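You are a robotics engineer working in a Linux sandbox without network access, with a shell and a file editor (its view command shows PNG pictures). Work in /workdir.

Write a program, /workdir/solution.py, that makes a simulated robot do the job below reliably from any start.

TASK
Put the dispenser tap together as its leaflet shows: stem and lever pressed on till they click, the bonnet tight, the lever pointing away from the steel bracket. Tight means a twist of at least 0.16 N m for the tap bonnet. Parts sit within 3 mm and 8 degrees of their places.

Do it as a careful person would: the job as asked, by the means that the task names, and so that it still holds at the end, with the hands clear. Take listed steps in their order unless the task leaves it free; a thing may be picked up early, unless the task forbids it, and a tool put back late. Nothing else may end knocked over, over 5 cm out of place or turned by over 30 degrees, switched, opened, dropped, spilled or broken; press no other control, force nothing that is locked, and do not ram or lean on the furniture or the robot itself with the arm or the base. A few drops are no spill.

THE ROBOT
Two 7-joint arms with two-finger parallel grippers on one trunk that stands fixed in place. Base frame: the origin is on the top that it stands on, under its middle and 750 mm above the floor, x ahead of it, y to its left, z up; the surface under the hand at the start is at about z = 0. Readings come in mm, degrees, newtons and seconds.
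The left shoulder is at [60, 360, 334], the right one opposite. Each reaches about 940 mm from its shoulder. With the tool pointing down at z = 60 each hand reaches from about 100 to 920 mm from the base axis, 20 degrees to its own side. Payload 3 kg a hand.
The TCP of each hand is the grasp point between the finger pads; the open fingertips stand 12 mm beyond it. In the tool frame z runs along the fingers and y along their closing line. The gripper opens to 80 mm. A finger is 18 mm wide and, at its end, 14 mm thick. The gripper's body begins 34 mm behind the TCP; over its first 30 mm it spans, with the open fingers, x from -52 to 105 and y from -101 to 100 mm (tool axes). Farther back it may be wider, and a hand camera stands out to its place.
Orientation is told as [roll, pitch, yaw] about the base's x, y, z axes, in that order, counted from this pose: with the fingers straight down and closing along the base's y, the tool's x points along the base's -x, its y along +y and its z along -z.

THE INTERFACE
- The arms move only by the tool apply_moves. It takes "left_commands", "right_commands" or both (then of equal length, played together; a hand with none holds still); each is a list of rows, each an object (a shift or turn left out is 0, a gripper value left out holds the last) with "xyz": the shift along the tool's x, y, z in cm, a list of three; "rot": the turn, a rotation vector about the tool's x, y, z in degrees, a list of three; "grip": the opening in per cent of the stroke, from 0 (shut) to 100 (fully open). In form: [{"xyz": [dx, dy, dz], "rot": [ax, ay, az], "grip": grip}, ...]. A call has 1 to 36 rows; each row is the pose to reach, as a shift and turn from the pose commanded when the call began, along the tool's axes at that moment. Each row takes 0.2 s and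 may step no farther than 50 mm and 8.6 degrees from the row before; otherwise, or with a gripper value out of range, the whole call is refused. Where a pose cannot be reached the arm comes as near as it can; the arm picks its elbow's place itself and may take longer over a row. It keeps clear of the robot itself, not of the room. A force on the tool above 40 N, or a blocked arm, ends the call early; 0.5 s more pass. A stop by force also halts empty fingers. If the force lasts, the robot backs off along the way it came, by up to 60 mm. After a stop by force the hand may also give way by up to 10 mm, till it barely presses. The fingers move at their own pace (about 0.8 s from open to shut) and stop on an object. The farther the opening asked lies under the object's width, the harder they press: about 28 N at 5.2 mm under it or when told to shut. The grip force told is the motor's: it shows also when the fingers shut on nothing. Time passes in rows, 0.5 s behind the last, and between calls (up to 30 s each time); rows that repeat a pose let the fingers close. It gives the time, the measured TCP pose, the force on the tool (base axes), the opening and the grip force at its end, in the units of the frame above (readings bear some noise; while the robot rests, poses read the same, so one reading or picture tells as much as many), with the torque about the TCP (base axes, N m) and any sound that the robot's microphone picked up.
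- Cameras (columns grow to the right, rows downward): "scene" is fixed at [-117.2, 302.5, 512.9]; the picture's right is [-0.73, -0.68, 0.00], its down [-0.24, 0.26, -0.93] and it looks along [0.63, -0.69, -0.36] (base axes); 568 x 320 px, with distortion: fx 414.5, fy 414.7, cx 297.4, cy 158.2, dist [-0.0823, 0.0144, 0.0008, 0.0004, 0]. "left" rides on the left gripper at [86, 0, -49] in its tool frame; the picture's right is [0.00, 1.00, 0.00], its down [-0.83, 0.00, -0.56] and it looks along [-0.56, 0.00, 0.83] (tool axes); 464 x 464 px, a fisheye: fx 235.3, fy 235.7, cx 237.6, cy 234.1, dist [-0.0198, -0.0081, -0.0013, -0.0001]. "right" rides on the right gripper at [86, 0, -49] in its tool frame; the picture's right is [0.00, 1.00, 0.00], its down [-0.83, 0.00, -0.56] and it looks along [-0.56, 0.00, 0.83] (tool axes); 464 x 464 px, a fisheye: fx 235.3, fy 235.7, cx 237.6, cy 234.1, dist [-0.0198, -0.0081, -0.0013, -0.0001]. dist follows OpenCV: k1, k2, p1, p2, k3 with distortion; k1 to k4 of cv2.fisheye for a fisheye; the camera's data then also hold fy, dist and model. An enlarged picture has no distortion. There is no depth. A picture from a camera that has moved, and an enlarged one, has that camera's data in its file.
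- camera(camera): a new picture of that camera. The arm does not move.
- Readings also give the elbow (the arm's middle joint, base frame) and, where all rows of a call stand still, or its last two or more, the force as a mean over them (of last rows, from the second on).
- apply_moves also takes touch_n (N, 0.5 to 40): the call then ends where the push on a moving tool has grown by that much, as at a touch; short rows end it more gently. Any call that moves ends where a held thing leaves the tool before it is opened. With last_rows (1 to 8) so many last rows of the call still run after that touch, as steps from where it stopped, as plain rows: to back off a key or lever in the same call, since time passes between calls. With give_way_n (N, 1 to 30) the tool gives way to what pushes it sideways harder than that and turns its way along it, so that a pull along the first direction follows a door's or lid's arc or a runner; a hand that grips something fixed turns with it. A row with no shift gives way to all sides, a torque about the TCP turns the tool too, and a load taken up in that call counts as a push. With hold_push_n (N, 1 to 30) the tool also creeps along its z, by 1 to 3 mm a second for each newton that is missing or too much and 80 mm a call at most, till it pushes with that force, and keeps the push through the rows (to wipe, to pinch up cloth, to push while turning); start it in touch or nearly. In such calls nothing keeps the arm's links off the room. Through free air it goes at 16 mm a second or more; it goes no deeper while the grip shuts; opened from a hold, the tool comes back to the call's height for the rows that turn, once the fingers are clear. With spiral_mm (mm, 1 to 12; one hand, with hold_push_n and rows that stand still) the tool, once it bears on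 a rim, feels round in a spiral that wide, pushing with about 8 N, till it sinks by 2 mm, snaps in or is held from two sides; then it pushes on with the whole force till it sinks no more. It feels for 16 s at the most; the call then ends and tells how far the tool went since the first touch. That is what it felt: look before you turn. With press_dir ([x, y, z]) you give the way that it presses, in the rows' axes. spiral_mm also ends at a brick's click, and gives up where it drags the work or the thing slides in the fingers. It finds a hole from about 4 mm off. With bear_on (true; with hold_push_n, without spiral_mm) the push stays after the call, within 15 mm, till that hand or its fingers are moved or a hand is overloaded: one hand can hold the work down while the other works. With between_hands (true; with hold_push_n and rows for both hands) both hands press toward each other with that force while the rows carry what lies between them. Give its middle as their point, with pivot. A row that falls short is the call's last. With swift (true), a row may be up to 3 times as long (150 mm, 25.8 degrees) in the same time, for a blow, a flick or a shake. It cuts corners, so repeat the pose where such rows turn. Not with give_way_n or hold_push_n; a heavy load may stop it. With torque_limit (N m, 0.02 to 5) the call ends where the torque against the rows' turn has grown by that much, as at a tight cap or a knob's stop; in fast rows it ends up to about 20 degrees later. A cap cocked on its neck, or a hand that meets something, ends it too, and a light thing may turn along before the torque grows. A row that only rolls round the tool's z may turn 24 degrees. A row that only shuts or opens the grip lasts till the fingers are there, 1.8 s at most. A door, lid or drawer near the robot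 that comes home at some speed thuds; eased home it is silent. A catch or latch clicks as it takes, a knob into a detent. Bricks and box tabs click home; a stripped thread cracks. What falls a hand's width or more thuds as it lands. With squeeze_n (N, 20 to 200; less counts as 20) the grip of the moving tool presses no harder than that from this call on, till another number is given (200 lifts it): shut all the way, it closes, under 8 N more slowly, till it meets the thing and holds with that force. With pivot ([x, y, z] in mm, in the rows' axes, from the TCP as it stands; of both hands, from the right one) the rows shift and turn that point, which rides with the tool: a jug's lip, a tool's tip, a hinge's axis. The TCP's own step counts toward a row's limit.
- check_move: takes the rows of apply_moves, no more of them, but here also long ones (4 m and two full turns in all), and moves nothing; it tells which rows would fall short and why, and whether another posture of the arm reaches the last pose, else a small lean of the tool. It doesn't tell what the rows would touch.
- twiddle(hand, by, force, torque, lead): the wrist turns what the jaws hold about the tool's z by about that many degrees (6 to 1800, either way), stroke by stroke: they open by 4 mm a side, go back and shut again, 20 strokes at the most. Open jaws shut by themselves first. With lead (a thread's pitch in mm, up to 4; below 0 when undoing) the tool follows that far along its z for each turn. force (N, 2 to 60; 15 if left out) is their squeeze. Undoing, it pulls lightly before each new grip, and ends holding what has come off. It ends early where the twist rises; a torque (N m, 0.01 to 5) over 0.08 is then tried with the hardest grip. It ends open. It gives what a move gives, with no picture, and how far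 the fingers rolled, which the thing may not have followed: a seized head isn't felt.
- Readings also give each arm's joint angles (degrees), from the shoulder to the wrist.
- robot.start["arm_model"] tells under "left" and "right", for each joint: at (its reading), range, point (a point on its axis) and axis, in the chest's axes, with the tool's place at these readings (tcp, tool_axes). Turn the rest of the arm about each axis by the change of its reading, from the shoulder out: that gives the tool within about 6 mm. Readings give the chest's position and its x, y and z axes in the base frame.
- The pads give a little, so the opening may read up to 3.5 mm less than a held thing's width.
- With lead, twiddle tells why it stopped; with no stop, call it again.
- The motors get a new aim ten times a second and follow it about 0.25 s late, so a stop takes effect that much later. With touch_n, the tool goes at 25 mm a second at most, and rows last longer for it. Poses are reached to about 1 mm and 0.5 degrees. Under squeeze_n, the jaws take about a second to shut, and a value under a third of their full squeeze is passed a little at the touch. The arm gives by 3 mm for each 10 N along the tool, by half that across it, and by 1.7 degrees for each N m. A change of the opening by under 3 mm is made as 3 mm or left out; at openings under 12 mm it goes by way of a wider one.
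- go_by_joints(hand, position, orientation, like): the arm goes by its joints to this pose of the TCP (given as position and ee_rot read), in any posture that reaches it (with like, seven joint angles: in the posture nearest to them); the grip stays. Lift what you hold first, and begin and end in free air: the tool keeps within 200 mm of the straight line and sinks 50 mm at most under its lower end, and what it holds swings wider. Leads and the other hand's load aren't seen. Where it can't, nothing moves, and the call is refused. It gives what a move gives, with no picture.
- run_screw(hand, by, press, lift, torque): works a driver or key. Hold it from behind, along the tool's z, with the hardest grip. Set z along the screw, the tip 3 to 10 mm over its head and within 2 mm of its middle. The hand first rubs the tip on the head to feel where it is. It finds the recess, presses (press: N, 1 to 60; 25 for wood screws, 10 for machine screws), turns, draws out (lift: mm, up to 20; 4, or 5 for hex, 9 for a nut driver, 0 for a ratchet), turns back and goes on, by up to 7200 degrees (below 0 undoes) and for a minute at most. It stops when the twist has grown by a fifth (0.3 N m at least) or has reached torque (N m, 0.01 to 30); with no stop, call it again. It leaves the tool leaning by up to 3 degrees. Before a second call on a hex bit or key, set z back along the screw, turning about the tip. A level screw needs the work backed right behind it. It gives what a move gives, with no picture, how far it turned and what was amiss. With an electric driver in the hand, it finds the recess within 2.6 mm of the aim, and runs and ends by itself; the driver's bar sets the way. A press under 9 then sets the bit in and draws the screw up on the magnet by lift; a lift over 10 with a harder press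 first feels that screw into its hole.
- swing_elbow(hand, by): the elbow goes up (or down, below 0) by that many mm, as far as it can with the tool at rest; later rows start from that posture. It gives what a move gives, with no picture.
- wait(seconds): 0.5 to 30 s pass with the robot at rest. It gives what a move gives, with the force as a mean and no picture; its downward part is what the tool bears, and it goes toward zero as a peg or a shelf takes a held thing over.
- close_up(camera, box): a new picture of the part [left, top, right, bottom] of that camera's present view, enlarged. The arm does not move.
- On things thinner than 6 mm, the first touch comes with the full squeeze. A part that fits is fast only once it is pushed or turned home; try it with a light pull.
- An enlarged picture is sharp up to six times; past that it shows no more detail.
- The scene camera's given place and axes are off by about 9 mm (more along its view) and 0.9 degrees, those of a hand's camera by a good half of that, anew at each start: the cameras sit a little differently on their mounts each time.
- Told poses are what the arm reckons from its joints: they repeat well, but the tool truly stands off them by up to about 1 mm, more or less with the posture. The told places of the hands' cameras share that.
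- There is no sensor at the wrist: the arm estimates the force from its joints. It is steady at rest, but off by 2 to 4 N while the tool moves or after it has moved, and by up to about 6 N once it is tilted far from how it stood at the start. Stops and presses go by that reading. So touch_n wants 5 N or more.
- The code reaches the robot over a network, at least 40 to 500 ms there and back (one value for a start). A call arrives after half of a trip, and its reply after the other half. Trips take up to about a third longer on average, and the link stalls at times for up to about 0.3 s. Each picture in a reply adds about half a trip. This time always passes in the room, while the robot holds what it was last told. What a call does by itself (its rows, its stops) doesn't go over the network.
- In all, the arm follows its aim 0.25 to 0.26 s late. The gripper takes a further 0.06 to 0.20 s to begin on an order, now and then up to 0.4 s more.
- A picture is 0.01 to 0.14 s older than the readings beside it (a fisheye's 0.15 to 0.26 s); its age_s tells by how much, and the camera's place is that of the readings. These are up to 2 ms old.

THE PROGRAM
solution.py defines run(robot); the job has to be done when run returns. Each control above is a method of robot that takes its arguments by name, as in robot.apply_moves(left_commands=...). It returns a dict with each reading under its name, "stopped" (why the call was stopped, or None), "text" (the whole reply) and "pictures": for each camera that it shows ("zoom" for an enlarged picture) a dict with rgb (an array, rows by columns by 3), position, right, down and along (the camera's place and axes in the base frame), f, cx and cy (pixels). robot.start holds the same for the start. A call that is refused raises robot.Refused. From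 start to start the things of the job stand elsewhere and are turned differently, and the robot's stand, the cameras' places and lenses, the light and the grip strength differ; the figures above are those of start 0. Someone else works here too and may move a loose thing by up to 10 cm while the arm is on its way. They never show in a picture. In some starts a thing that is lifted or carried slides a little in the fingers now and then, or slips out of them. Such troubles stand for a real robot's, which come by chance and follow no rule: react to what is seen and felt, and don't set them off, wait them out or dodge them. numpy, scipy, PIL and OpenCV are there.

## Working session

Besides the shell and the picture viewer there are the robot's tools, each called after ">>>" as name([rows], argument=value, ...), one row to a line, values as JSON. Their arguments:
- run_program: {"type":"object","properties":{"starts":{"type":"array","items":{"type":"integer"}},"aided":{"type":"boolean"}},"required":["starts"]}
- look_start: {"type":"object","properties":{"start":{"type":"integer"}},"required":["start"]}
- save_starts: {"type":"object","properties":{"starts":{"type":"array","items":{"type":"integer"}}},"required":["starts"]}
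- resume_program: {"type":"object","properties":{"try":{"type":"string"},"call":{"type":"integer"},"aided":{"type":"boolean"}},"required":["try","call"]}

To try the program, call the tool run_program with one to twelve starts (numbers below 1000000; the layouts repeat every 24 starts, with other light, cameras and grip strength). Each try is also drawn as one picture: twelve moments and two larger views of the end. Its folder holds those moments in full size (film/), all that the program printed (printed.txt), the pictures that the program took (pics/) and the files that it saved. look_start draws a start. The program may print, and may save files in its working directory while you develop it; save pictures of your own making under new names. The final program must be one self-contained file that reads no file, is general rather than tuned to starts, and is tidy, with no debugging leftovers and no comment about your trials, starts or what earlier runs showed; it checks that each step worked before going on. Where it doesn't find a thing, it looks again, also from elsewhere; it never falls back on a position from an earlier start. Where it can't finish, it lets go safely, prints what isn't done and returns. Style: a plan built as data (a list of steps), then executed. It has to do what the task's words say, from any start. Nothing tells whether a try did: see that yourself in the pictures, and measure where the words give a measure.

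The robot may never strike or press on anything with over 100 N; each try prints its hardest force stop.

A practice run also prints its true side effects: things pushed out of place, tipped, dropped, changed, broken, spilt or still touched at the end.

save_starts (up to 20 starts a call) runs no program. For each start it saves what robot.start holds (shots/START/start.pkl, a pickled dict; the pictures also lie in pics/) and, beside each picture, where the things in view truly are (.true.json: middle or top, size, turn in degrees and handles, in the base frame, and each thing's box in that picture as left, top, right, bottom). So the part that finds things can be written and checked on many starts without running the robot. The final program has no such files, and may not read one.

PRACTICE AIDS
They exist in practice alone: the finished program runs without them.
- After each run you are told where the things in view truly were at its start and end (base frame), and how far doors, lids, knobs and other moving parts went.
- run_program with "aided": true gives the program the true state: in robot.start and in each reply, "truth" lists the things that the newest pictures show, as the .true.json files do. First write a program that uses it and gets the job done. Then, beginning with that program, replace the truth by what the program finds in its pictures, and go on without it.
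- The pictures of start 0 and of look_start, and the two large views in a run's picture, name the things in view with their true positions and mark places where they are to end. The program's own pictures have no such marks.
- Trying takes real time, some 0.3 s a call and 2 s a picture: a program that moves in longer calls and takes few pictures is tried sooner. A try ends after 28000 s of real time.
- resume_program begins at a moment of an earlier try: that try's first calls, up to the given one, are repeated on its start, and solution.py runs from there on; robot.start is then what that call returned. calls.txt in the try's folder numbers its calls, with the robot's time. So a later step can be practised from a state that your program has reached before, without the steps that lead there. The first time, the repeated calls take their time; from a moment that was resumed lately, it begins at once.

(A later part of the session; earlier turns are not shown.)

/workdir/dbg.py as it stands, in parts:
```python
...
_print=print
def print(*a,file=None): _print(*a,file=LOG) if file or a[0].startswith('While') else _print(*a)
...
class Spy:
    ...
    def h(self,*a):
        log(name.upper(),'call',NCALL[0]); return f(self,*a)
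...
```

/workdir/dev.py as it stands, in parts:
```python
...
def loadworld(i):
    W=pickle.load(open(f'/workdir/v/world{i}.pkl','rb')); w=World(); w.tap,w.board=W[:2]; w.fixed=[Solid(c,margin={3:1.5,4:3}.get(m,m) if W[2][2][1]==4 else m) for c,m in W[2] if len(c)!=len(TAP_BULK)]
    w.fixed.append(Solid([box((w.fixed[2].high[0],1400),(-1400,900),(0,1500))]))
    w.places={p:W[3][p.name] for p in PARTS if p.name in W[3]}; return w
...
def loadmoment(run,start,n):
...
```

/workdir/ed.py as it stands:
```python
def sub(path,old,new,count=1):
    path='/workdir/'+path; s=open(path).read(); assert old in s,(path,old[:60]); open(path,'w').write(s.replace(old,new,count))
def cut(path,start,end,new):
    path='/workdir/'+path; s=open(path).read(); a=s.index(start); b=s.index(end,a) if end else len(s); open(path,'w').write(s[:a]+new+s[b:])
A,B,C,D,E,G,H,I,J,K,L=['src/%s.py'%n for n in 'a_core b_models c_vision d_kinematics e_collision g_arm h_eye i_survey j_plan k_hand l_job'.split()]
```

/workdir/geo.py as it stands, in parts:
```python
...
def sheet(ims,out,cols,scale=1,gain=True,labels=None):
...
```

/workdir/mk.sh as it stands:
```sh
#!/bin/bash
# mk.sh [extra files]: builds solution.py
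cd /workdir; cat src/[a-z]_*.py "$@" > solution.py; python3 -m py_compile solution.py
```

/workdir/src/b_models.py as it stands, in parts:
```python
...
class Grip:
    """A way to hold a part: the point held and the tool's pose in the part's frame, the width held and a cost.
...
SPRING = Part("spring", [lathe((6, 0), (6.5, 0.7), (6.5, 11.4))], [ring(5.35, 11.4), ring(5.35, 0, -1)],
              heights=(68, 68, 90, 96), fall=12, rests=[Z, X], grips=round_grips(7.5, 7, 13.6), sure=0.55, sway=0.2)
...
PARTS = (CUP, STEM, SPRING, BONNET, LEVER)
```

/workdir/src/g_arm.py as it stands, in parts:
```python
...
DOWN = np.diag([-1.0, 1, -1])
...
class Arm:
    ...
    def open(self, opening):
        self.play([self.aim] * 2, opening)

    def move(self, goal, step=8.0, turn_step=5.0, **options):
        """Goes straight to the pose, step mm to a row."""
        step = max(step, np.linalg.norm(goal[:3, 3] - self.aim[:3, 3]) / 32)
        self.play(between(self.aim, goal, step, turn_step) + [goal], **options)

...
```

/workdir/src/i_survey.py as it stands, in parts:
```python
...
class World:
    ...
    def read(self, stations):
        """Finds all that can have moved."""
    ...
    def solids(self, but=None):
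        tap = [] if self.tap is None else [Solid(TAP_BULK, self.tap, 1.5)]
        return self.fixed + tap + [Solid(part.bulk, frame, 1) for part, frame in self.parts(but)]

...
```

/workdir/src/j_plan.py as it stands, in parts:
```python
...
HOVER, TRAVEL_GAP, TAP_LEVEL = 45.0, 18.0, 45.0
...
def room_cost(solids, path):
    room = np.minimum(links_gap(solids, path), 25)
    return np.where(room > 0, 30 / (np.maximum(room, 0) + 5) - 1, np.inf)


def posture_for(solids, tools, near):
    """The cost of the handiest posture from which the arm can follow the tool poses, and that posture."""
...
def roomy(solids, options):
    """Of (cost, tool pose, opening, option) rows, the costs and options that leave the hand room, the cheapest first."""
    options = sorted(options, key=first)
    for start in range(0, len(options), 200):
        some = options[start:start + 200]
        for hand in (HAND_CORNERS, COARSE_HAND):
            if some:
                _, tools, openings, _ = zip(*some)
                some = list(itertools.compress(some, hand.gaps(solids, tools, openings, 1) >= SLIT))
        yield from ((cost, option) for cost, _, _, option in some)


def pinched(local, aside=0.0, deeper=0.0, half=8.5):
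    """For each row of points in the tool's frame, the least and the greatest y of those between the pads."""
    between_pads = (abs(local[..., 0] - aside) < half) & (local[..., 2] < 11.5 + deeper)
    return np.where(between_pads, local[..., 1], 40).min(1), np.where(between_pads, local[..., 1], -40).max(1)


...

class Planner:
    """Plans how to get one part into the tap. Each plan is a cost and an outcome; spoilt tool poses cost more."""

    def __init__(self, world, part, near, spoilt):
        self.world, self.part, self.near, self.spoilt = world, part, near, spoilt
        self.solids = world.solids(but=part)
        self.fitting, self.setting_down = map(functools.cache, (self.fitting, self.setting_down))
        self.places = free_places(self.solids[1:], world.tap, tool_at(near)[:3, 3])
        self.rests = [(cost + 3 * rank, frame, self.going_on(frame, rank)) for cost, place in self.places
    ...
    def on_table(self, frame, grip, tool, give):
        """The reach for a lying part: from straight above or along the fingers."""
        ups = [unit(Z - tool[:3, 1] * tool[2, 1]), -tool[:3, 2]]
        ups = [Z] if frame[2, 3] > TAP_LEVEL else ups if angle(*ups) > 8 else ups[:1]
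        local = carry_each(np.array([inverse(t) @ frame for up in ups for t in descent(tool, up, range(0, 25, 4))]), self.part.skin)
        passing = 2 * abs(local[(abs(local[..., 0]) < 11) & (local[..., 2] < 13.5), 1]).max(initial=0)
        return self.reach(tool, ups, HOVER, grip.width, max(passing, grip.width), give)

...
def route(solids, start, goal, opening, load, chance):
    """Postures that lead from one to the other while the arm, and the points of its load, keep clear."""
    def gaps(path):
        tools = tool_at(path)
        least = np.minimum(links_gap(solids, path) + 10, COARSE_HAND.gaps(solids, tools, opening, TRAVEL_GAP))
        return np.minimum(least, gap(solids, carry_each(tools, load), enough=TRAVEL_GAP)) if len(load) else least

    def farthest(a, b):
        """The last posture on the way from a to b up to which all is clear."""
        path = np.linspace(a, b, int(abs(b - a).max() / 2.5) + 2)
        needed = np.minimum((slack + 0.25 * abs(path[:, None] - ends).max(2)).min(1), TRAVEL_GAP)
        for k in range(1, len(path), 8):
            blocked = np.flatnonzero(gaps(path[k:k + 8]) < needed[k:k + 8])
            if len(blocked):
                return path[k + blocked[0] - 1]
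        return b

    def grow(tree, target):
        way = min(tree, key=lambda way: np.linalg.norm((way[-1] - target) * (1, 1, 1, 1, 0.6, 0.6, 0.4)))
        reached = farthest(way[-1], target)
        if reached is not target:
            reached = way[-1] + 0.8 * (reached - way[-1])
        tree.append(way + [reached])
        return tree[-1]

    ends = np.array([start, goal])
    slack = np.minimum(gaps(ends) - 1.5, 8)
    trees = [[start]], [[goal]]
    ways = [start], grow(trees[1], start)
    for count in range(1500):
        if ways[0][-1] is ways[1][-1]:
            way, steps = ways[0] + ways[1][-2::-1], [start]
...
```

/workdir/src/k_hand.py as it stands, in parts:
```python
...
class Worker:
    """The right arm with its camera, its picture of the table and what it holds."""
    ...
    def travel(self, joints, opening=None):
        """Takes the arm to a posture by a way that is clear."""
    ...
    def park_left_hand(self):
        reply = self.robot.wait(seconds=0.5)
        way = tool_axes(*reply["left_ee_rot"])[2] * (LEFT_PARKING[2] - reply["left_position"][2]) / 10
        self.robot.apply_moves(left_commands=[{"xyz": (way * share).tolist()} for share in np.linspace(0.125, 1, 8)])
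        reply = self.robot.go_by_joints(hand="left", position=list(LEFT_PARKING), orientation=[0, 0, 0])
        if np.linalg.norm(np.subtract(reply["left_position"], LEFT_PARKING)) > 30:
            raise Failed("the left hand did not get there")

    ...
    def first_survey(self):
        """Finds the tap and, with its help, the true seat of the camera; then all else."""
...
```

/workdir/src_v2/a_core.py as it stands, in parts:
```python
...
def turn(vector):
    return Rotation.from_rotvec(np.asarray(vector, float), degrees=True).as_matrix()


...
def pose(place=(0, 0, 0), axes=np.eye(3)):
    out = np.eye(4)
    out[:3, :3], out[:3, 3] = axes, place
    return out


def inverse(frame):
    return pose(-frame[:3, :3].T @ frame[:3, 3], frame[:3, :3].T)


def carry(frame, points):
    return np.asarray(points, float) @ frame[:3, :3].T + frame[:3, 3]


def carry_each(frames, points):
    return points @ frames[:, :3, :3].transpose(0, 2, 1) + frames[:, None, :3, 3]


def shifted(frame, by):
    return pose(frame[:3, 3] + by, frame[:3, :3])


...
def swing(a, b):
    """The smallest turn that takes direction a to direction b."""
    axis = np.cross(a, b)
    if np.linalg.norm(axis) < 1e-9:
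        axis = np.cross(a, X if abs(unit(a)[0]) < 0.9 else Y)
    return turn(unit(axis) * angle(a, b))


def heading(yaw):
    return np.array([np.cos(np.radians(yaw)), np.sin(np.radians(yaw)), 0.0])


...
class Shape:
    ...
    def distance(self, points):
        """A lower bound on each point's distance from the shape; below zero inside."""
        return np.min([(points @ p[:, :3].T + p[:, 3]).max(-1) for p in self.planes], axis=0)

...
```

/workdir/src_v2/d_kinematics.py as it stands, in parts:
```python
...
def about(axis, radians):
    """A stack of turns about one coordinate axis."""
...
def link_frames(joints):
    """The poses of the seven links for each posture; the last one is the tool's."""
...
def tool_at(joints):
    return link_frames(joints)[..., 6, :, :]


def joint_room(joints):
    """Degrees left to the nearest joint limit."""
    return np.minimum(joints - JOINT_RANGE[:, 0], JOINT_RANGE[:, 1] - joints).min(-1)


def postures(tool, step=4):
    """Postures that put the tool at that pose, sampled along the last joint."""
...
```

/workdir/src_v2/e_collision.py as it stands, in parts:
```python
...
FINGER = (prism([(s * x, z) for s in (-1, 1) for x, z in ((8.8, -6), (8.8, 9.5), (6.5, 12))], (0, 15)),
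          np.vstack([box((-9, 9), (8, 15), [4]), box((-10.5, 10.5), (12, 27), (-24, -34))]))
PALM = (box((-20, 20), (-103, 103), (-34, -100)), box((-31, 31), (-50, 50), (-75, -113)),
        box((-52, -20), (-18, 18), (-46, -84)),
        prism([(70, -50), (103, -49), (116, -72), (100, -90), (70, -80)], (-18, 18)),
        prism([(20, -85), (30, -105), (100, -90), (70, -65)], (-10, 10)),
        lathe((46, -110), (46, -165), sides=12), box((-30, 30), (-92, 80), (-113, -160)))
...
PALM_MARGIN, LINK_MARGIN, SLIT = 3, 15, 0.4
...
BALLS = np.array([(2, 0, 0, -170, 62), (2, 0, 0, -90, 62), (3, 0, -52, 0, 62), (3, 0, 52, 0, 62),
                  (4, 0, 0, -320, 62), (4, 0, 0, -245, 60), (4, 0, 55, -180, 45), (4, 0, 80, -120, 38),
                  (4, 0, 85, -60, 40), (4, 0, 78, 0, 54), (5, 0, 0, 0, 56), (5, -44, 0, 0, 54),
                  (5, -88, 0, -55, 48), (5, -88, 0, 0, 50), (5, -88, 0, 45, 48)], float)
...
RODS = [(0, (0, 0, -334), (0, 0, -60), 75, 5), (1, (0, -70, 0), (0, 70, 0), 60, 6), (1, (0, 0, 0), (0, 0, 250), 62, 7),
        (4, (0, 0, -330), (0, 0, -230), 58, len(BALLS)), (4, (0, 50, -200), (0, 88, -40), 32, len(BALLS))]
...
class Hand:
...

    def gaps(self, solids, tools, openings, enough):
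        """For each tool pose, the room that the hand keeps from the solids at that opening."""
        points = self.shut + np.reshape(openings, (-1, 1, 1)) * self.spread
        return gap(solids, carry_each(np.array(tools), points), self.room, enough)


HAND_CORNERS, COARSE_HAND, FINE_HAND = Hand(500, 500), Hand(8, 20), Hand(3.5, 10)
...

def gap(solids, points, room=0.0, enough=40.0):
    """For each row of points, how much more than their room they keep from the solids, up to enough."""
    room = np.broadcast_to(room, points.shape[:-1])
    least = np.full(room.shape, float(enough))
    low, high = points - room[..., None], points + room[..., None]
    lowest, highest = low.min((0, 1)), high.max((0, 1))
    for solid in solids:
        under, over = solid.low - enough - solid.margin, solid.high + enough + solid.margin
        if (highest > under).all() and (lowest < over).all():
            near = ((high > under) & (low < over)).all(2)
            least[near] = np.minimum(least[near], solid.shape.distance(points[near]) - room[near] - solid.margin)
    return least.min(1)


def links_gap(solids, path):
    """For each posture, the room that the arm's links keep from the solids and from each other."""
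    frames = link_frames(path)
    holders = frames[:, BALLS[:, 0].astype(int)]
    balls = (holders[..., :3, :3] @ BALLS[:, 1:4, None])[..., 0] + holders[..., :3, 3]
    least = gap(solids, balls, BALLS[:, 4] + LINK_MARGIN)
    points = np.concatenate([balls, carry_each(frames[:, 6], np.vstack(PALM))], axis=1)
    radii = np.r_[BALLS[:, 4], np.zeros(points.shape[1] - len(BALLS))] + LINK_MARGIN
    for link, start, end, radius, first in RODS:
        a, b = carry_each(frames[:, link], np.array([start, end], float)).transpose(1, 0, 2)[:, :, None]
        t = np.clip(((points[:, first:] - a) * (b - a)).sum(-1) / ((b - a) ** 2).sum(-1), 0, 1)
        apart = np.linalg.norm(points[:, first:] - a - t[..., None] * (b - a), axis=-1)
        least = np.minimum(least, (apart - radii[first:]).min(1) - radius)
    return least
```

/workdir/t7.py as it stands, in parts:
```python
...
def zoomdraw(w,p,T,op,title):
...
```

```bash
cd /workdir && cat > e1.py <<'E'
from ed import *
# per-solid gaps
cut(E,'def gap(solids','def links_gap','''def gap_to_each(solids, points, room=0.0, enough=40.0):
    """For each solid and each row of points, how much more than their room they keep from it, up to enough."""
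    room = np.broadcast_to(room, points.shape[:-1])
    least = np.full((len(solids), len(points)), float(enough))
    low, high = points - room[..., None], points + room[..., None]
    lowest, highest = low.min((0, 1)), high.max((0, 1))
    for solid, rows in zip(solids, least):
        under, over = solid.low - enough - solid.margin, solid.high + enough + solid.margin
        if (highest > under).all() and (lowest < over).all():
            near = np.nonzero(((high > under) & (low < over)).all(2))
            np.minimum.at(rows, near[0], solid.shape.distance(points[near]) - room[near] - solid.margin)
    return least


def gap(solids, points, room=0.0, enough=40.0):
    return gap_to_each(solids, points, room, enough).min(0, initial=enough)


''')
s=open(E).read()
s=s[:s.index('def links_gap')]+'''def links_gaps(solids, path):
    """For each solid, and last for the arm itself, the room that the links keep from it in each posture."""
    frames = link_frames(path)
    holders = frames[:, BALLS[:, 0].astype(int)]
    balls = (holders[..., :3, :3] @ BALLS[:, 1:4, None])[..., 0] + holders[..., :3, 3]
    points = np.concatenate([balls, carry_each(frames[:, 6], np.vstack(PALM))], axis=1)
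    radii = np.r_[BALLS[:, 4], np.zeros(points.shape[1] - len(BALLS))] + LINK_MARGIN
    least = np.full(len(path), 40.0)
    for link, start, end, radius, first in RODS:
        a, b = carry_each(frames[:, link], np.array([start, end], float)).transpose(1, 0, 2)[:, :, None]
        t = np.clip(((points[:, first:] - a) * (b - a)).sum(-1) / ((b - a) ** 2).sum(-1), 0, 1)
        apart = np.linalg.norm(points[:, first:] - a - t[..., None] * (b - a), axis=-1)
        least = np.minimum(least, (apart - radii[first:]).min(1) - radius)
    return np.vstack([gap_to_each(solids, balls, BALLS[:, 4] + LINK_MARGIN), least])
'''
open(E,'w').write(s)
cut(E,'    def gaps(self, solids, tools','HAND_CORNERS, COARSE','''    def at(self, tools, openings):
        return carry_each(np.array(tools), self.shut + np.reshape(openings, (-1, 1, 1)) * self.spread)

    def gaps(self, solids, tools, openings, enough):
        """For each tool pose, the room that the hand keeps from the solids at that opening."""
        return gap(solids, self.at(tools, openings), self.room, enough)


''')
sub(J,'room = np.minimum(links_gap(solids, path), 25)','room = np.minimum(links_gaps(solids, path).min(0), 25)')
cut(J,'    """Postures that lead from one','    def grow(','''    """Postures that lead from one to the other while the arm, and the points of its load, keep clear.

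    Toward an end that is close to a solid, less room is asked from that solid.
    """
    def gaps(path):
        tools, least = tool_at(path), links_gaps(solids, path) + 10
        points = np.concatenate([COARSE_HAND.at(tools, opening), carry_each(tools, load)], axis=1)
        least[:-1] = np.minimum(least[:-1], gap_to_each(solids, points, np.r_[COARSE_HAND.room, np.zeros(len(load))], TRAVEL_GAP))
        return least

    def farthest(a, b):
        """The last posture on the way from a to b up to which all is clear."""
        path = np.linspace(a, b, int(abs(b - a).max() / 2) + 2)
        apart = np.linalg.norm(tool_at(path)[:, None, :3, 3] - tool_at(ends)[:, :3, 3], axis=2)
        grown = np.maximum(abs(path[:, None] - ends).max(2) / 4, apart / 10)
        needed = np.minimum((slack[:, None] + grown).min(2), TRAVEL_GAP)
        for k in range(1, len(path), 8):
            blocked = np.flatnonzero((gaps(path[k:k + 8]) < needed[:, k:k + 8]).any(0))
            if len(blocked):
                return path[k + blocked[0] - 1]
        return b

''')
E
python3 e1.py && grep -n "links_gap(" src/* ; python3 -c "import numpy; print(numpy.__version__)"; time python3 t5.py 23 0
```

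```text
2.3.5
23 sea 45R p-18 l19 w20/47 > 7 p-15 l14 w19/29 13s | ste 12 p85 l13 w7/17 5s | spr 7 p5 l5 w13/23 2s | bon 12 p-15 l15 w36/46 1s | lev 11 p30 l9 w17/29 1s
0 sea 8 p15 l14 w19/29 7s | ste 30 p-105 l6 w7/24 > 7 p80 l18 w7/17 11s | spr 6 p5 l4 w13/23 1s | bon 5 p0 l0 w36/46 0s | lev 10 p25 l5 w17/29 2s
real	0m47.162s
user	0m48.530s
sys	0m0.084s
```

```bash
cd /workdir && cat > e1.py <<'E'
from ed import *
cut(J,'def pinched(','class Planner','''def pinched(local, more=0.0, deeper=0.0):
    """For each row of points in the tool's frame, how far either way those reach that lie between pads so much larger."""
    x, y, z = np.moveaxis(local, -1, 0)
    between_pads = np.maximum(np.maximum(abs(x) - 8.7, z - deeper - 11.8), (abs(x) + z - deeper - 18.2) * 0.7) < more
    return np.array([np.where(between_pads, side * y, -40).max(1) for side in (-1, 1)])


def rough_grips(solids, part, frame):
    """Ways to take a cramped part anyhow, found by drawing hand poses ever closer round the best so far.

    A draw is the hand's yaw, skew and pitch and the place of its pads; one finger may sweep the part along.
    The part must not grow wider toward the pads' edges, or it would squirt out.
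    """
    points, middle = carry(frame, part.skin), carry(frame, part.middle)
    sweep_cost = 0.8 if points[:, 2].min() > 1.5 or middle[2] > 13 else 0.15 if part.round else 0.4

    def rate(draws):
        yaws = about(2, np.radians(draws[:, 0]))
        tools = np.tile(np.eye(4), (len(draws), 1, 1))
        tools[:, :3, :3] = yaws @ about(0, np.radians(draws[:, 1])) @ about(1, np.radians(draws[:, 2])) @ DOWN
        tools[:, :3, 3] = middle + (yaws @ draws[:, 3:, None])[..., 0] - 7 * tools[:, :3, 2]
        local = (points - tools[:, None, :3, 3]) @ tools[:, :3, :3]
        inner, sides, outer = (pinched(local, more) for more in (-2.5, 0, 2))
        width, sweep = sides.sum(0), (sides[1] - sides[0]) / 2
        opening = 2 * pinched(local, 3, 30).max(0) + 5.5
        room = np.minimum(*(COARSE_HAND.gaps(solids, tools, o, 3) for o in (np.minimum(opening, 80), np.maximum(width, 0))))
        jam = gap(solids, points[::4] + 2 * Z - (sweep[:, None] * tools[:, :3, 1] * (1, 1, 0))[:, None], enough=0)
        taper = (np.minimum(outer - inner, 6) + (outer - inner) / 10).sum(0)
        cost = (5 * taper + np.maximum(5 - width, 0) + abs(sweep) * sweep_cost - jam + abs(draws[:, 1:4]) @ (0.3, 0.05, 0.2)
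                + (3 - room) + 6 * np.maximum(SLIT + 0.3 - room, 0) + 15 * np.maximum(opening - 81, 0))
        global INFO; INFO=np.c_[taper,sweep,room,opening,jam]
        return cost, tools, width, sweep

    chance, found = np.random.default_rng(0), []
    for yaw, pitch in itertools.product(range(0, 360, 30), (-30, 30)):
        best = np.array([yaw, 0, pitch, 0, 0, 0]) + chance.normal(size=(80, 6)) * (12, 4, 16, 5, 10, 3)
        for _ in range(16):
            draws = np.vstack([best[:10], chance.multivariate_normal(best.mean(0), 2 * np.cov(best.T) + 0.05 * np.eye(6), 70)])
            cost, tools, widths, sweeps = rate(draws)
            best, index = draws[np.argsort(cost)[:14]], cost.argmin()
        tool = tools[index]
        point = carry(inverse(frame) @ tool, (0, sweeps[index], 7))
        found.append((cost[index], (Grip(point, inverse(frame) @ tool, max(widths[index], 5), give=1.5, rough=True), tool)))
        found[-1][1][0].info=(draws[index],INFO[index])
    return sorted((option for option in found if option[0] < 95), key=first)


''')
E
python3 e1.py; cat > t15.py <<'E'
from dev import *
from t7 import zoomdraw
import time
np.set_printoptions(precision=1)
def case(a):
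    if a=='70':
        w,v,o=loadmoment(28,70,19); w.places[SPRING]=o['frames'][0]; return w,SPRING
    i,k=map(int,a.split(':')); w=loadworld(i); p=PARTS[k]
    for q in PARTS[:k]: w.places.pop(q); w.seated[q]=q.seat
    return w,p
if __name__=='__main__':
  ims=[]
  for a in sys.argv[1:]:
    w,p=case(a); f=w.places[p]
    P=Planner(w,p,np.array([0,-20,0,140,0,40,0.]),[]); t=time.time(); R=rough_grips(P.solids,p,f); print(a,p.name,'%.0fs'%(time.time()-t)); shown=False
    for c,(g,T) in R[:4]:
        cc,r=P.on_table(f,g,T,g.give); print('   %.0f +%.0f'%(c,cc),'w %.0f'%g.width,*g.info)
        if not shown: ims.append(zoomdraw(w,p,T,g.info[1][3],a+' %.0f'%c)); shown=True
  sheet(ims,'v/m1.png',len(ims),gain=False,scale=0.7)
E
(python3 t15.py 13:3 14:4 23:0 70 > v/a.txt &  python3 t15.py 18:1 20:1 20:4 2:0 22:2 > v/b.txt; wait); cat v/a.txt v/b.txt
```

```text
13:3 bonnet 11s
   9 +inf w 36 [121.1   0.5  40.7   7.3  17.8   1.8] [  0.1 -17.8   0.7  76.9   0. ]
   9 +inf w 36 [121.2   0.6  41.    6.8  17.    2.2] [  0.1 -17.    0.6  75.4   0. ]
   11 +inf w 36 [248.9   4.2  -0.8  -5.7  -0.1  -2. ] [ 0.4  0.1  0.1 42.2  0. ]
   11 +inf w 36 [120.5   0.9  41.4   5.7  18.6   2.7] [  0.1 -18.6   0.4  78.6   0. ]
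14:4 lever 10s
   11 +4 w 50 [139.   -0.   27.7  -0.8  -7.5   2.6] [ 1.   6.7  1.  69.   0. ]
   11 +4 w 50 [317.2   0.1 -23.2   0.5   8.1   2.4] [ 1.  -7.2  1.  69.9  0. ]
   11 +4 w 50 [316.7  -0.3 -22.5   0.7   7.8   2.4] [ 1.  -6.9  0.8 69.2  0. ]
   11 +inf w 19 [249.   13.    5.6  13.1   0.3  11.1] [ 0.8  0.6  2.6 26.3  0. ]
23:0 seal cup 12s
   5 +4 w 20 [255.    0.  -18.8  -0.3 -24.5  10.3] [ 0.  24.5  3.  74.3  0. ]
   5 +inf w 20 [260.1   0.  -20.7   0.2 -24.4   6.4] [ 0.  24.4  3.  73.9  0. ]
   5 +inf w 20 [259.2  -0.  -20.3   0.  -25.7   7. ] [ 0.  25.7  3.  76.5  0. ]
   5 +inf w 20 [260.2  -0.2 -19.9   0.  -25.2   3.1] [ 0.  25.2  2.9 75.6  0. ]
70 spring 8s
   4 +inf w 13 [259.5   0.7   8.9   0.9 -19.9   5.2] [ 0.  19.9  3.  58.2  0. ]
   4 +inf w 13 [263.6   0.2   6.7   4.9 -14.7   3.3] [ 0.  14.7  2.5 47.8  0. ]
   4 +inf w 13 [260.   -0.1   8.    2.1 -20.3   5.9] [ 0.  20.3  2.8 58.9  0. ]
   4 +inf w 13 [259.9   0.1   8.8   0.6 -20.6   5.2] [ 0.  20.6  2.5 59.6  0. ]
18:1 stem 11s
   1 +inf w 39 [270.4  -0.   -1.9  -1.4  -0.    1.7] [ 0.1  0.   2.6 44.7  0. ]
   1 +inf w 39 [269.5  -0.   -2.5  -0.1  -0.4   1.3] [ 0.   0.4  2.1 45.3  0. ]
   1 +inf w 39 [271.6  -0.1  -0.9  -2.4  -0.1   1.6] [ 0.   0.1  2.5 44.9  0. ]
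   1 +2 w 39 [271.8  -0.1  -3.5  -1.4   0.4   1.7] [ 0.  -0.4  2.3 45.6  0. ]
20:1 stem 10s
   4 +2 w 15 [284.3   0.2 -13.1  14.3   6.1   4.2] [ 0.   0.   3.  20.7  0. ]
   4 +0 w 15 [281.9   0.  -14.8  14.5   6.7   4. ] [ 0.   0.   3.  21.5  0. ]
   4 +1 w 15 [281.7   0.  -14.   15.1   6.6   3.9] [ 0.   0.1  3.  20.4  0. ]
   4 +0 w 15 [280.4  -0.  -15.3  14.7   6.5   4.2] [ 0.   0.5  3.  21.2  0. ]
20:4 lever 11s
   8 +4 w 50 [253.8   0.2 -20.6   0.7  -2.3   2.2] [ 0.8  1.5  1.  58.3  0. ]
   9 +5 w 50 [254.5   0.4 -21.1   1.8  -1.5   2.2] [ 1.   0.7  0.8 56.6  0. ]
   10 +9 w 27 [290.    0.  -21.3  -9.5  -5.7   3.2] [ 1.3 -0.1  2.1 34.5  0. ]
   11 +inf w 27 [288.2   0.2 -13.5 -11.2  -6.1   1.8] [ 1.1 -0.2  1.1 34.2  0. ]
2:0 seal cup 10s
   1 +0 w 20 [270.7  -0.  -16.5  -0.    0.1   9.8] [ 0.  -0.1  3.  25.4  0. ]
   1 +0 w 20 [271.9  -0.  -18.    0.1  -0.1   6. ] [ 0.   0.1  3.  25.5  0. ]
   1 +0 w 20 [261.2   0.  -18.4   0.2   0.    9.7] [ 0.  -0.   3.  25.3  0. ]
   1 +0 w 20 [283.1   0.  -19.6  -0.   -0.    6.2] [ 0.   0.   3.  25.4  0. ]
22:2 spring 9s
   1 +2 w 13 [263.2   0.1 -26.1   0.    0.2   4.8] [ 0.  -0.2  3.  18.7  0. ]
   1 +0 w 13 [263.6  -0.1 -26.7   0.    0.1   5.9] [ 0.  -0.1  3.  18.5  0. ]
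   1 +2 w 13 [259.7  -0.1 -26.9  -0.   -0.2   5.5] [ 0.   0.2  3.  18.8  0. ]
   1 +2 w 13 [273.1   0.4 -25.6   0.   -0.1   8.1] [ 0.   0.   3.  18.6  0. ]
```

```bash
cd /workdir && cat > t16.py <<'E'
from t15 import *
import dev
for a in sys.argv[1:]:
    w,p=case(a); f=w.places[p]
    P=Planner(w,p,np.array([0,-20,0,140,0,40,0.]),[]); R=rough_grips(P.solids,p,f); print(a,p.name,carry(f,p.middle)); ims=[]
    wi=dev.way_in; res=[]
    def spy(*k):
        r=wi(*k); res.append((r,k[4:6])); return r
    dev.way_in=spy
    for c,(g,T) in R[:14]:
        cc,r=P.on_table(f,g,T,g.give); q=postures(T,3); jr=np.minimum(joint_room(q),171-q[:,3]) if len(q) else np.array([-9]); lg=links_gaps(P.solids,q).min(0) if len(q) else jr
        print('   %.0f +%.0f'%(c,cc),'way %.0f'%res[-1][0][0],'pass %.0f'%res[-1][1][1],'n',len(q),'joint %.0f'%jr.max(),'links %.0f'%lg[jr>3.5].max(initial=-99),*g.info)
        ims.append(zoomdraw(w,p,T,g.info[1][3],a+' %.0f'%c))
    dev.way_in=wi
sheet([ims[i] for i in (0,2,5,8)],'v/m1.png',4,gain=False,scale=0.7)
E
python3 t16.py 70 13:3
```

```text
70 spring [ 497.  -570.9    5.8]
   4 +inf way 2 pass 53 n 57 joint 38 links -26 [259.5   0.7   8.9   0.9 -19.9   5.2] [ 0.  19.9  3.  58.2  0. ]
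   4 +inf way 3 pass 42 n 57 joint 40 links -23 [263.6   0.2   6.7   4.9 -14.7   3.3] [ 0.  14.7  2.5 47.8  0. ]
   4 +inf way 2 pass 53 n 56 joint 38 links -24 [260.   -0.1   8.    2.1 -20.3   5.9] [ 0.  20.3  2.8 58.9  0. ]
   4 +inf way 2 pass 54 n 59 joint 38 links -26 [259.9   0.1   8.8   0.6 -20.6   5.2] [ 0.  20.6  2.5 59.6  0. ]
   4 +inf way 5 pass 65 n 54 joint 38 links -24 [267.2  -0.1   7.8  -0.1 -26.    6.9] [ 0.  26.   3.  70.6  0. ]
   5 +inf way 5 pass 72 n 54 joint 36 links -8 [259.6   0.2   5.4   0.1 -29.4   4.3] [ 0.  29.4  2.8 77.1  0. ]
   6 +inf way inf pass 59 n 57 joint 38 links -26 [268.5   1.2   8.7  -2.5 -22.8   3.8] [ 0.  22.8  1.6 64.1  0. ]
   25 +inf way inf pass 31 n 85 joint 37 links -30 [261.8   7.4  11.5  -6.   -9.1   4.5] [ 0.9  8.8 -1.1 36.7  0. ]
   35 +inf way inf pass 75 n 192 joint 38 links 39 [  4.6  -3.3 -20.6  -6.   31.    3.4] [  0.4 -31.   -1.8  80.7  -5.9]
   36 +inf way inf pass 75 n 206 joint 38 links 35 [364.7  -2.7 -20.8  -5.2  31.2   4.5] [  0.1 -31.2  -2.1  80.8  -5.9]
   37 +inf way inf pass 76 n 203 joint 38 links 32 [  4.3  -2.3 -21.4  -5.9  31.3   4.3] [  0.2 -31.3  -2.1  81.   -5.9]
   38 +inf way inf pass 74 n 95 joint 32 links 27 [43.  -5.8 -7.7 -0.2 30.3  3.2] [  0.5 -30.1  -3.   79.1   0. ]
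   38 +inf way inf pass 75 n 97 joint 33 links 28 [45.2 -6.2 -8.1  3.3 30.9  3.3] [  0.6 -30.7  -2.9  80.2   0. ]
   38 +inf way inf pass 75 n 121 joint 33 links 18 [402.4  -4.8 -10.7   2.6  30.8   2. ] [  0.4 -30.7  -3.1  80.4   0. ]
13:3 bonnet [ 438.2 -498.1   10.5]
   9 +inf way inf pass 71 n 115 joint 25 links 40 [121.1   0.5  40.7   7.3  17.8   1.8] [  0.1 -17.8   0.7  76.9   0. ]
   9 +inf way inf pass 70 n 117 joint 25 links 40 [121.2   0.6  41.    6.8  17.    2.2] [  0.1 -17.    0.6  75.4   0. ]
   11 +inf way inf pass 37 n 89 joint 25 links -0 [248.9   4.2  -0.8  -5.7  -0.1  -2. ] [ 0.4  0.1  0.1 42.2  0. ]
   11 +inf way inf pass 73 n 125 joint 25 links 40 [120.5   0.9  41.4   5.7  18.6   2.7] [  0.1 -18.6   0.4  78.6   0. ]
   11 +inf way inf pass 36 n 81 joint 25 links -1 [247.8   3.1  -0.2  -8.   -0.4   3.7] [ 0.4  0.3  0.1 41.8  0. ]
   11 +inf way inf pass 38 n 89 joint 25 links -3 [249.2   4.4  -0.   -6.1   0.7  -0.9] [ 0.4 -0.7  0.1 43.9  0. ]
   11 +inf way inf pass 36 n 85 joint 25 links -4 [249.1   3.   -0.   -6.3  -0.1   3.4] [ 0.4 -0.  -0.  42.5  0. ]
   12 +inf way inf pass 39 n 98 joint 25 links -0 [248.9   5.3  -0.4  -6.    0.9   0.1] [ 0.5 -1.   0.  44.9  0. ]
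   13 +inf way inf pass 37 n 99 joint 25 links 2 [249.4   5.8  -1.9  -3.   -0.6  -0.3] [ 0.4  0.5 -0.2 42.9  0. ]
   13 +inf way inf pass 37 n 87 joint 25 links -0 [249.3   3.7  -1.1  -5.6   0.3  -0.7] [ 0.4 -0.3 -0.2 43.   0. ]
   15 +inf way inf pass 64 n 114 joint 25 links 33 [122.6   0.3  39.5   8.6  14.2   0.4] [  0.8 -14.2   0.2  69.6   0. ]
   16 +inf way inf pass 69 n 114 joint 25 links 34 [121.1   0.2  39.8   9.3  16.9   0.9] [  1.6 -16.9   1.   74.9   0. ]
   21 +12 way 6 pass 73 n 99 joint 20 links 22 [135.   -3.3  39.2  10.1 -18.7   1.3] [ 1.9 18.7  0.4 80.   0. ]
   23 +inf way inf pass 46 n 108 joint 23 links 27 [124.4  -2.8  39.5  10.    5.3   1.3] [ 2.7 -5.4  0.5 52.   0. ]
```

View /workdir/v/m1.png

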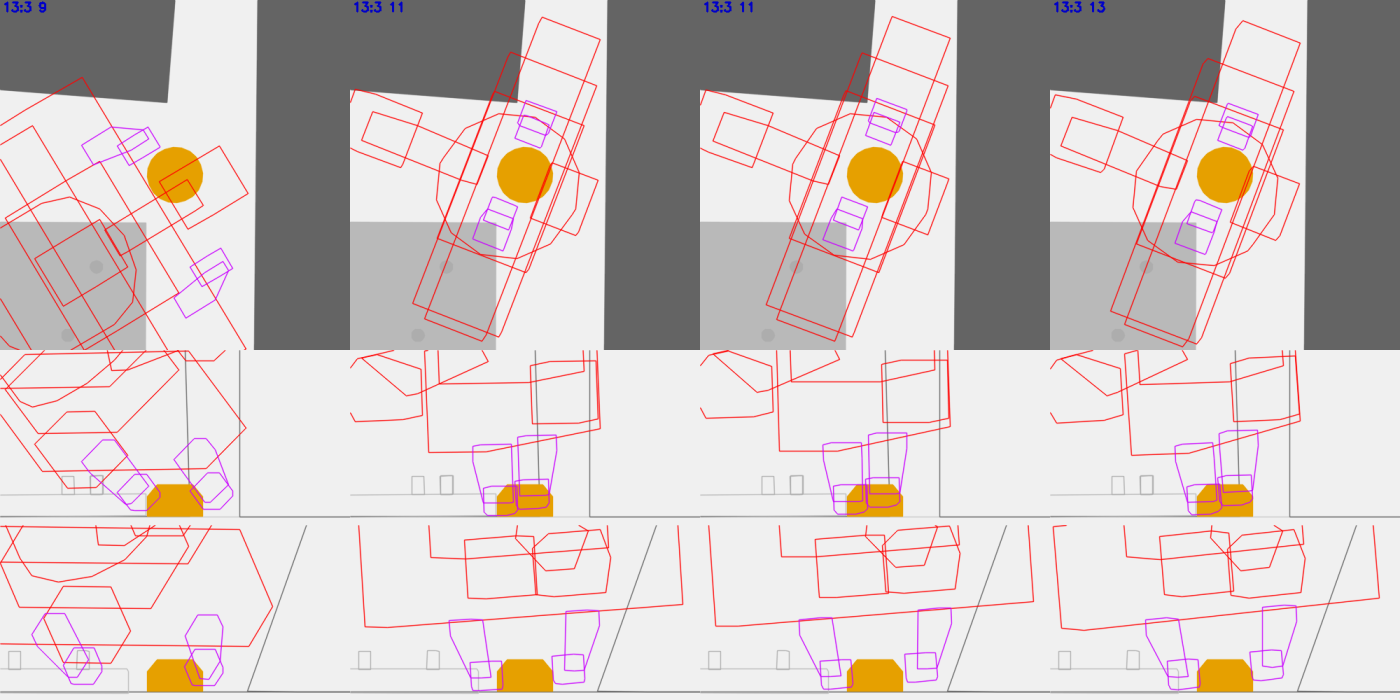

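```bash
cd /workdir && cat > t11.py <<'E'
from t15 import *
w,p=case('70'); f=w.places[p]
P=Planner(w,p,np.array([0,-20,0,140,0,40,0.]),[]); R=rough_grips(P.solids,p,f)
for c,(g,T) in R[:6]:
    q=postures(T,3); L=links_gaps(P.solids,q); b=L.min(0).argmax(); print(g.info[0],q[b].round(),L[:,b].round())
    fr=link_frames(q[b]); h=fr[BALLS[:,0].astype(int)]; balls=(h[:,:3,:3]@BALLS[:,1:4,None])[...,0]+h[:,:3,3]
    for k in (1,2,4): print('     ',k,(P.solids[k].shape.distance(balls)-BALLS[:,4]).round()[6:])
print(P.solids[2].shape.points, P.solids[4].low)
E
python3 t11.py; ls runs/028_start70/film | head -20
```

```text
[259.5   0.7   8.9   0.9 -19.9   5.2] [ 129.  -28. -160.  140.   -3.   16.   70.] [ 40. -26.  21.  40.  40.  40.  40.  40.  40.  40.  40.  40.  40.]
      1 [ 91. 120. 122. 103.  34.  14. -10.  -4.   5.]
      2 [208. 168. 128.  82. 118.  85.  77.  54.  39.]
      4 [273. 251. 230. 202. 240. 204. 174. 170. 170.]
[263.6   0.2   6.7   4.9 -14.7   3.3] [-44.  28.  14. 138.  -2.  17.  67.] [ 40. -23.  12.  40.  40.  40.  40.  40.  40.  40.  40.  40.  40.]
      1 [ 99. 125. 126. 104.  34.  15.  -7.  -2.   5.]
      2 [197. 157. 119.  74. 109.  76.  66.  44.  30.]
      4 [263. 242. 221. 194. 231. 194. 163. 160. 161.]
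[260.   -0.1   8.    2.1 -20.3   5.9] [-35.  26.   8. 139.  14.  18.  58.] [ 40. -24.  19.  40.  40.  40.  40.  40.  40.  40.  40.  40.  40.]
      1 [114. 135. 133. 109.  50.  23.  -8.  -2.   6.]
      2 [181. 139. 101.  58. 105.  77.  73.  51.  37.]
      4 [245. 221. 200. 176. 226. 195. 170. 167. 168.]
[259.9   0.1   8.8   0.6 -20.6   5.2] [ 130.  -28. -161.  140.   -3.   17.   70.] [ 40. -26.  20.  40.  40.  40.  40.  40.  40.  40.  40.  40.  40.]
      1 [ 92. 120. 123. 103.  34.  14. -10.  -4.   5.]
      2 [207. 167. 127.  81. 117.  83.  74.  52.  38.]
      4 [272. 250. 229. 201. 238. 202. 172. 168. 169.]
[267.2  -0.1   7.8  -0.1 -26.    6.9] [-31.  26.   4. 139.  17.  19.  49.] [ 40. -24.  22.  40.  40.  40.  40.  40.  40.  40.  40.  40.  40.]
      1 [119. 139. 135. 110.  52.  24.  -8.  -2.   6.]
      2 [178. 136.  98.  56. 106.  79.  74.  53.  40.]
      4 [242. 217. 198. 174. 226. 196. 171. 168. 170.]
[259.6   0.2   5.4   0.1 -29.4   4.3] [ 128.  -28. -160.  141.  -16.   15.   82.] [40. -8. 26. 40. 40. 40. 40. 40. 40. 40. 40. 40. 40.]
      1 [ 94. 125. 129. 109.  33.  21.   8.  11.  17.]
      2 [224. 189. 151. 105. 129.  92.  80.  58.  44.]
      4 [293. 276. 257. 230. 252. 212. 178. 175. 176.]
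[[ 496.8 -552.5   -0.1]
 [ 468.1 -133.5    0.2]
 [ 688.3 -539.4   -0.2]
 [ 659.6 -120.4    0.2]
 [ 590.6 -546.3  264.9]
 [ 561.9 -127.3  265.2]
 [ 594.6 -546.   264.9]
 [ 565.9 -127.   265.2]] [  688.3 -1400.      0. ]
00_0s.png
01_33s.png
02_66s.png
03_82s.png
04_105s.png
05_146s.png
06_186s.png
07_230s.png
08_286s.png
09_345s.png
10_437s.png
11_532s.png
```

```bash
cd /workdir && cat > tprobe.py <<'E'


def run(robot):
    robot=Spy(robot); w=Worker(robot); WK.append(w); arm=w.arm
    w.park_left_hand(); w.first_survey(); S=w.world.solids(); arm.open(30)
    wall=-750.; _print('wall by vision',w.world.fixed[1].shape.distance(np.array([[330,wall,100.]])))
    pts=np.vstack([np.vstack(PALM)]+[(c+Y*15)*(1,s,1) for c in FINGER for s in (1,-1)])
    for az,el in ((0,80),(180,80),(180,50),(180,35),(180,20),(180,5),(90,0),(90,25),(270,0),(270,25),(135,0),(135,25),(135,45),(225,0),(225,25),(225,45),(160,15),(200,15),(160,35),(200,35),(110,15),(250,15),(55,25),(305,25),(55,45),(305,45),(0,15),(0,40)):
      try:
        n=np.r_[heading(az)[:2]*np.cos(np.radians(el)),np.sin(np.radians(el))]
        sup=(pts@n).max(); opts=[]
        for roll in range(0,360,15):
            R=turn(roll*Y)@swing(n,-Y)
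            if R[2,2]>0.1: continue
            for x in (330,400):
                T=pose((x,wall+sup+10,220),R); c,q=posture_for(S,[T,shifted(T,-15*Y)],arm.joints)
                if q is not None and COARSE_HAND.gaps(S[2:],[T],30,30)[0]>20: opts.append((c+R[2,2],T,q))
        c,T,q=min(opts,key=first); w.travel(q); arm.move(T)
        f0=arm.force
        for k in range(28):
            arm.move(shifted(arm.aim,-Y*1.0))
            if (arm.force-f0)[1]>6 or arm.stopped: break
        n=-arm.tool[1,:3]; sup=(pts@n).max()
        _print(az,el,'model %.1f real %.1f diff %.1f'%(sup,arm.tool[1,3]-wall,arm.tool[1,3]-wall-sup),pts[(pts@n).argmax()].round(),'F',(arm.force-f0).round())
        arm.move(shifted(T,15*Y))
      except Exception as e: _print(az,el,'failed',repr(e)[:60])
E
./mk.sh dbg.py tprobe.py
```

```text
(no output)
```

>>> run_program(starts=[0])

```text
start 0: the program ran to its end; ended at 32 s after 38 calls; force stops 2, the hardest at 40 N; side effects: none; picture: runs/032_start0/film.png
truly, at the start (base frame, mm): seal cup middle [284.0, -540.0, 10.0], turned 161.0 degrees; tap spring middle [496.0, -467.0, 6.0], turned 37.0 degrees; valve stem middle [385.0, -584.0, 6.0], turned -176.0 degrees; tap bonnet middle [453.0, -408.0, 10.0], turned -152.0 degrees; blue tap lever middle [255.0, -455.0, 20.0], turned 144.0 degrees; mill spindle middle [403.0, -95.0, 68.0], turned -90.0 degrees; tap parts board middle [256.0, -394.0, 13.0], turned -69.0 degrees; spring collar middle [403.0, -41.0, 18.0], turned -90.0 degrees; mill spring middle [403.0, 13.0, 20.0], turned -90.0 degrees; grind ring middle [406.0, 67.0, 21.0], turned -90.0 degrees; domed nut middle [346.0, -98.0, 23.0], turned -90.0 degrees; thumb nut middle [346.0, -44.0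, 21.0], turned -90.0 degrees; thumb nut middle [346.0, 9.0, 21.0], turned -90.0 degrees; mill parts board middle [348.0, -15.0, 11.0], turned -90.0 degrees; cone burr middle [342.0, 65.0, 23.0], turned -90.0 degrees; crank knob middle [290.0, -70.0, 29.0], turned -90.0 degrees
truly, at the end (base frame, mm): seal cup middle [284.0, -540.0, 10.0], turned 161.0 degrees; tap spring middle [496.0, -467.0, 6.0], turned 37.0 degrees; valve stem middle [385.0, -584.0, 6.0], turned -176.0 degrees; tap bonnet middle [453.0, -408.0, 10.0], turned -152.0 degrees; blue tap lever middle [255.0, -455.0, 20.0], turned 144.0 degrees; dispenser tap leaflet middle [637.0, -391.0, 133.0], turned -89.0 degrees; hand mill leaflet middle [642.0, 230.0, 133.0], turned -90.0 degrees; mill case middle [333.0, 200.0, 69.0], turned -90.0 degrees; tap parts board middle [256.0, -394.0, 13.0], turned -69.0 degrees; ring burr middle [423.0, 355.0, 9.0], turned -90.0 degrees; grind ring middle [406.0, 67.0, 21.0], turned -90.0 degrees; cone burr middle [342.0, 65.0, 23.0], turned -90.0 degrees
wall by vision [-100.]
0 80 failed Failed('the arm was stopped on its way')
180 80 failed Failed('the arm was stopped on its way')
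180 50 failed ValueError('min() iterable argument is empty')
180 35 failed ValueError('min() iterable argument is empty')
180 20 failed ValueError('min() iterable argument is empty')
180 5 failed ValueError('min() iterable argument is empty')
90 0 failed ValueError('min() iterable argument is empty')
90 25 failed ValueError('min() iterable argument is empty')
270 0 failed ValueError('min() iterable argument is empty')
270 25 failed ValueError('min() iterable argument is empty')
135 0 failed ValueError('min() iterable argument is empty')
135 25 failed ValueError('min() iterable argument is empty')
135 45 failed ValueError('min() iterable argument is empty')
225 0 failed ValueError('min() iterable argument is empty')
225 25 failed ValueError('min() iterable argument is empty')
225 45 failed ValueError('min() iterable argument is empty')
160 15 failed ValueError('min() iterable argument is empty')
200 15 failed ValueError('min() iterable argument is empty')
160 35 failed ValueError('min() iterable argument is empty')
200 35 failed ValueError('min() iterable argument is empty')
110 15 failed ValueError('min() iterable argument is empty')
250 15 failed ValueError('min() iterable argument is empty')
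55 25 failed ValueError('min() iterable argument is empty')
305 25 failed ValueError('min() iterable argument is empty')
55 45 failed ValueError('min() iterable argument is empty')
305 45 failed ValueError('min() iterable argument is empty')
0 15 failed ValueError('min() iterable argument is empty')
0 40 failed ValueError('min() iterable argument is empty')
```

```bash
cd /workdir && sed -i 's/wall=-750\./wall=-650./' tprobe.py && ./mk.sh dbg.py tprobe.py
```

```text
(no output)
```

>>> run_program(starts=[0], aided=true)

```text
start 0: the program ran to its end; ended at 652 s after 629 calls; force stops 1, the hardest at 40 N; side effects: none; picture: runs/033_start0/film.png
truly, at the start (base frame, mm): seal cup middle [284.0, -540.0, 10.0], turned 161.0 degrees; tap spring middle [496.0, -467.0, 6.0], turned 37.0 degrees; valve stem middle [385.0, -584.0, 6.0], turned -176.0 degrees; tap bonnet middle [453.0, -408.0, 10.0], turned -152.0 degrees; blue tap lever middle [255.0, -455.0, 20.0], turned 144.0 degrees; mill spindle middle [403.0, -95.0, 68.0], turned -90.0 degrees; tap parts board middle [256.0, -394.0, 13.0], turned -69.0 degrees; spring collar middle [403.0, -41.0, 18.0], turned -90.0 degrees; mill spring middle [403.0, 13.0, 20.0], turned -90.0 degrees; grind ring middle [406.0, 67.0, 21.0], turned -90.0 degrees; domed nut middle [346.0, -98.0, 23.0], turned -90.0 degrees; thumb nut middle [346.0, -44.0, 21.0], turned -90.0 degrees; thumb nut middle [346.0, 9.0, 21.0], turned -90.0 degrees; mill parts board middle [348.0, -15.0, 11.0], turned -90.0 degrees; cone burr middle [342.0, 65.0, 23.0], turned -90.0 degrees; crank knob middle [290.0, -70.0, 29.0], turned -90.0 degrees
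truly, at the end (base frame, mm): seal cup middle [284.0, -540.0, 10.0], turned 161.0 degrees; tap spring middle [496.0, -467.0, 6.0], turned 37.0 degrees; valve stem middle [385.0, -584.0, 6.0], turned -176.0 degrees; tap bonnet middle [453.0, -408.0, 10.0], turned -152.0 degrees; blue tap lever middle [255.0, -455.0, 20.0], turned 144.0 degrees; tap parts board middle [256.0, -394.0, 13.0], turned -69.0 degrees; dispenser tap leaflet middle [637.0, -391.0, 133.0], turned -89.0 degrees; hand mill leaflet middle [642.0, 230.0, 133.0], turned -90.0 degrees; mill case middle [333.0, 200.0, 69.0], turned -90.0 degrees; ring burr middle [423.0, 355.0, 9.0], turned -90.0 degrees; grind ring middle [406.0, 67.0, 21.0], turned -90.0 degrees; cone burr middle [342.0, 65.0, 23.0], turned -90.0 degrees
wall by vision [-0.2]
0 80 model 13.0 real 14.0 diff 1.0 [ 6. 30. 12.] F [-2.  6.  2.]
180 80 model 13.0 real 14.1 diff 1.1 [-6. 30. 12.] F [-1.  8.  3.]
180 50 model 13.4 real 15.9 diff 2.5 [-6. 30. 12.] F [2. 9. 2.]
180 35 model 15.3 real 16.1 diff 0.8 [-52. -18. -46.] F [1. 7. 0.]
180 20 model 32.7 real 33.0 diff 0.3 [-52. -18. -46.] F [-2.  6. -1.]
180 5 failed ValueError('min() iterable argument is empty')
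90 0 model 102.6 real 102.8 diff 0.2 [-20. 103. -34.] F [-2.  8.  0.]
90 25 model 78.5 real 72.9 diff -5.6 [ 20. 103. -34.] F [-2.  7. -4.]
270 0 model 102.9 real 100.4 diff -2.5 [ -20. -103.  -34.] F [-2.  7. -1.]
270 25 model 78.2 real 72.2 diff -6.0 [ -20. -103.  -34.] F [-1.  7. -2.]
135 0 model 85.8 real 80.4 diff -5.4 [-20. 103. -34.] F [-3. 10. -2.]
135 25 model 63.2 real 53.0 diff -10.2 [-20. 103. -34.] F [-3.  6. -1.]
135 45 model 35.9 real 27.4 diff -8.5 [-20. 103. -34.] F [-3. 11. -2.]
225 0 model 86.1 real 82.3 diff -3.8 [ -20. -103.  -34.] F [ 2.  7. -3.]
225 25 model 63.7 real 54.6 diff -9.1 [ -20. -103.  -34.] F [-0.  7.  1.]
225 45 model 36.2 real 27.9 diff -8.3 [ -20. -103.  -34.] F [-1.  9. -2.]
160 15 model 42.8 real 40.5 diff -2.3 [-20. 103. -34.] F [-0. 10.  0.]
200 15 model 43.2 real 40.6 diff -2.6 [ -20. -103.  -34.] F [-1.  8. -4.]
160 35 model 24.6 real 21.6 diff -3.0 [-20. 103. -34.] F [-0.  7.  2.]
200 35 model 24.3 real 21.9 diff -2.4 [ -20. -103.  -34.] F [0. 6. 2.]
110 15 model 90.5 real 82.9 diff -7.6 [-20. 103. -34.] F [-0.  6.  1.]
250 15 model 90.6 real 83.7 diff -6.9 [ -20. -103.  -34.] F [ 1. 10. -1.]
55 25 model 71.2 real 61.7 diff -9.5 [ 20. 103. -34.] F [-0.  8. -0.]
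305 25 model 71.7 real 62.4 diff -9.3 [  20. -103.  -34.] F [ 0.  7. -1.]
55 45 model 42.3 real 32.9 diff -9.4 [ 20. 103. -34.] F [ 1.  7. -5.]
305 45 model 43.4 real 34.8 diff -8.6 [  20. -103.  -34.] F [-1.  0. -1.]
0 15 model 92.3 real 86.5 diff -5.8 [116.  18. -72.] F [-1.  8. -3.]
0 40 model 45.3 real 39.8 diff -5.5 [103.  18. -49.] F [-4.  8. -3.]
```

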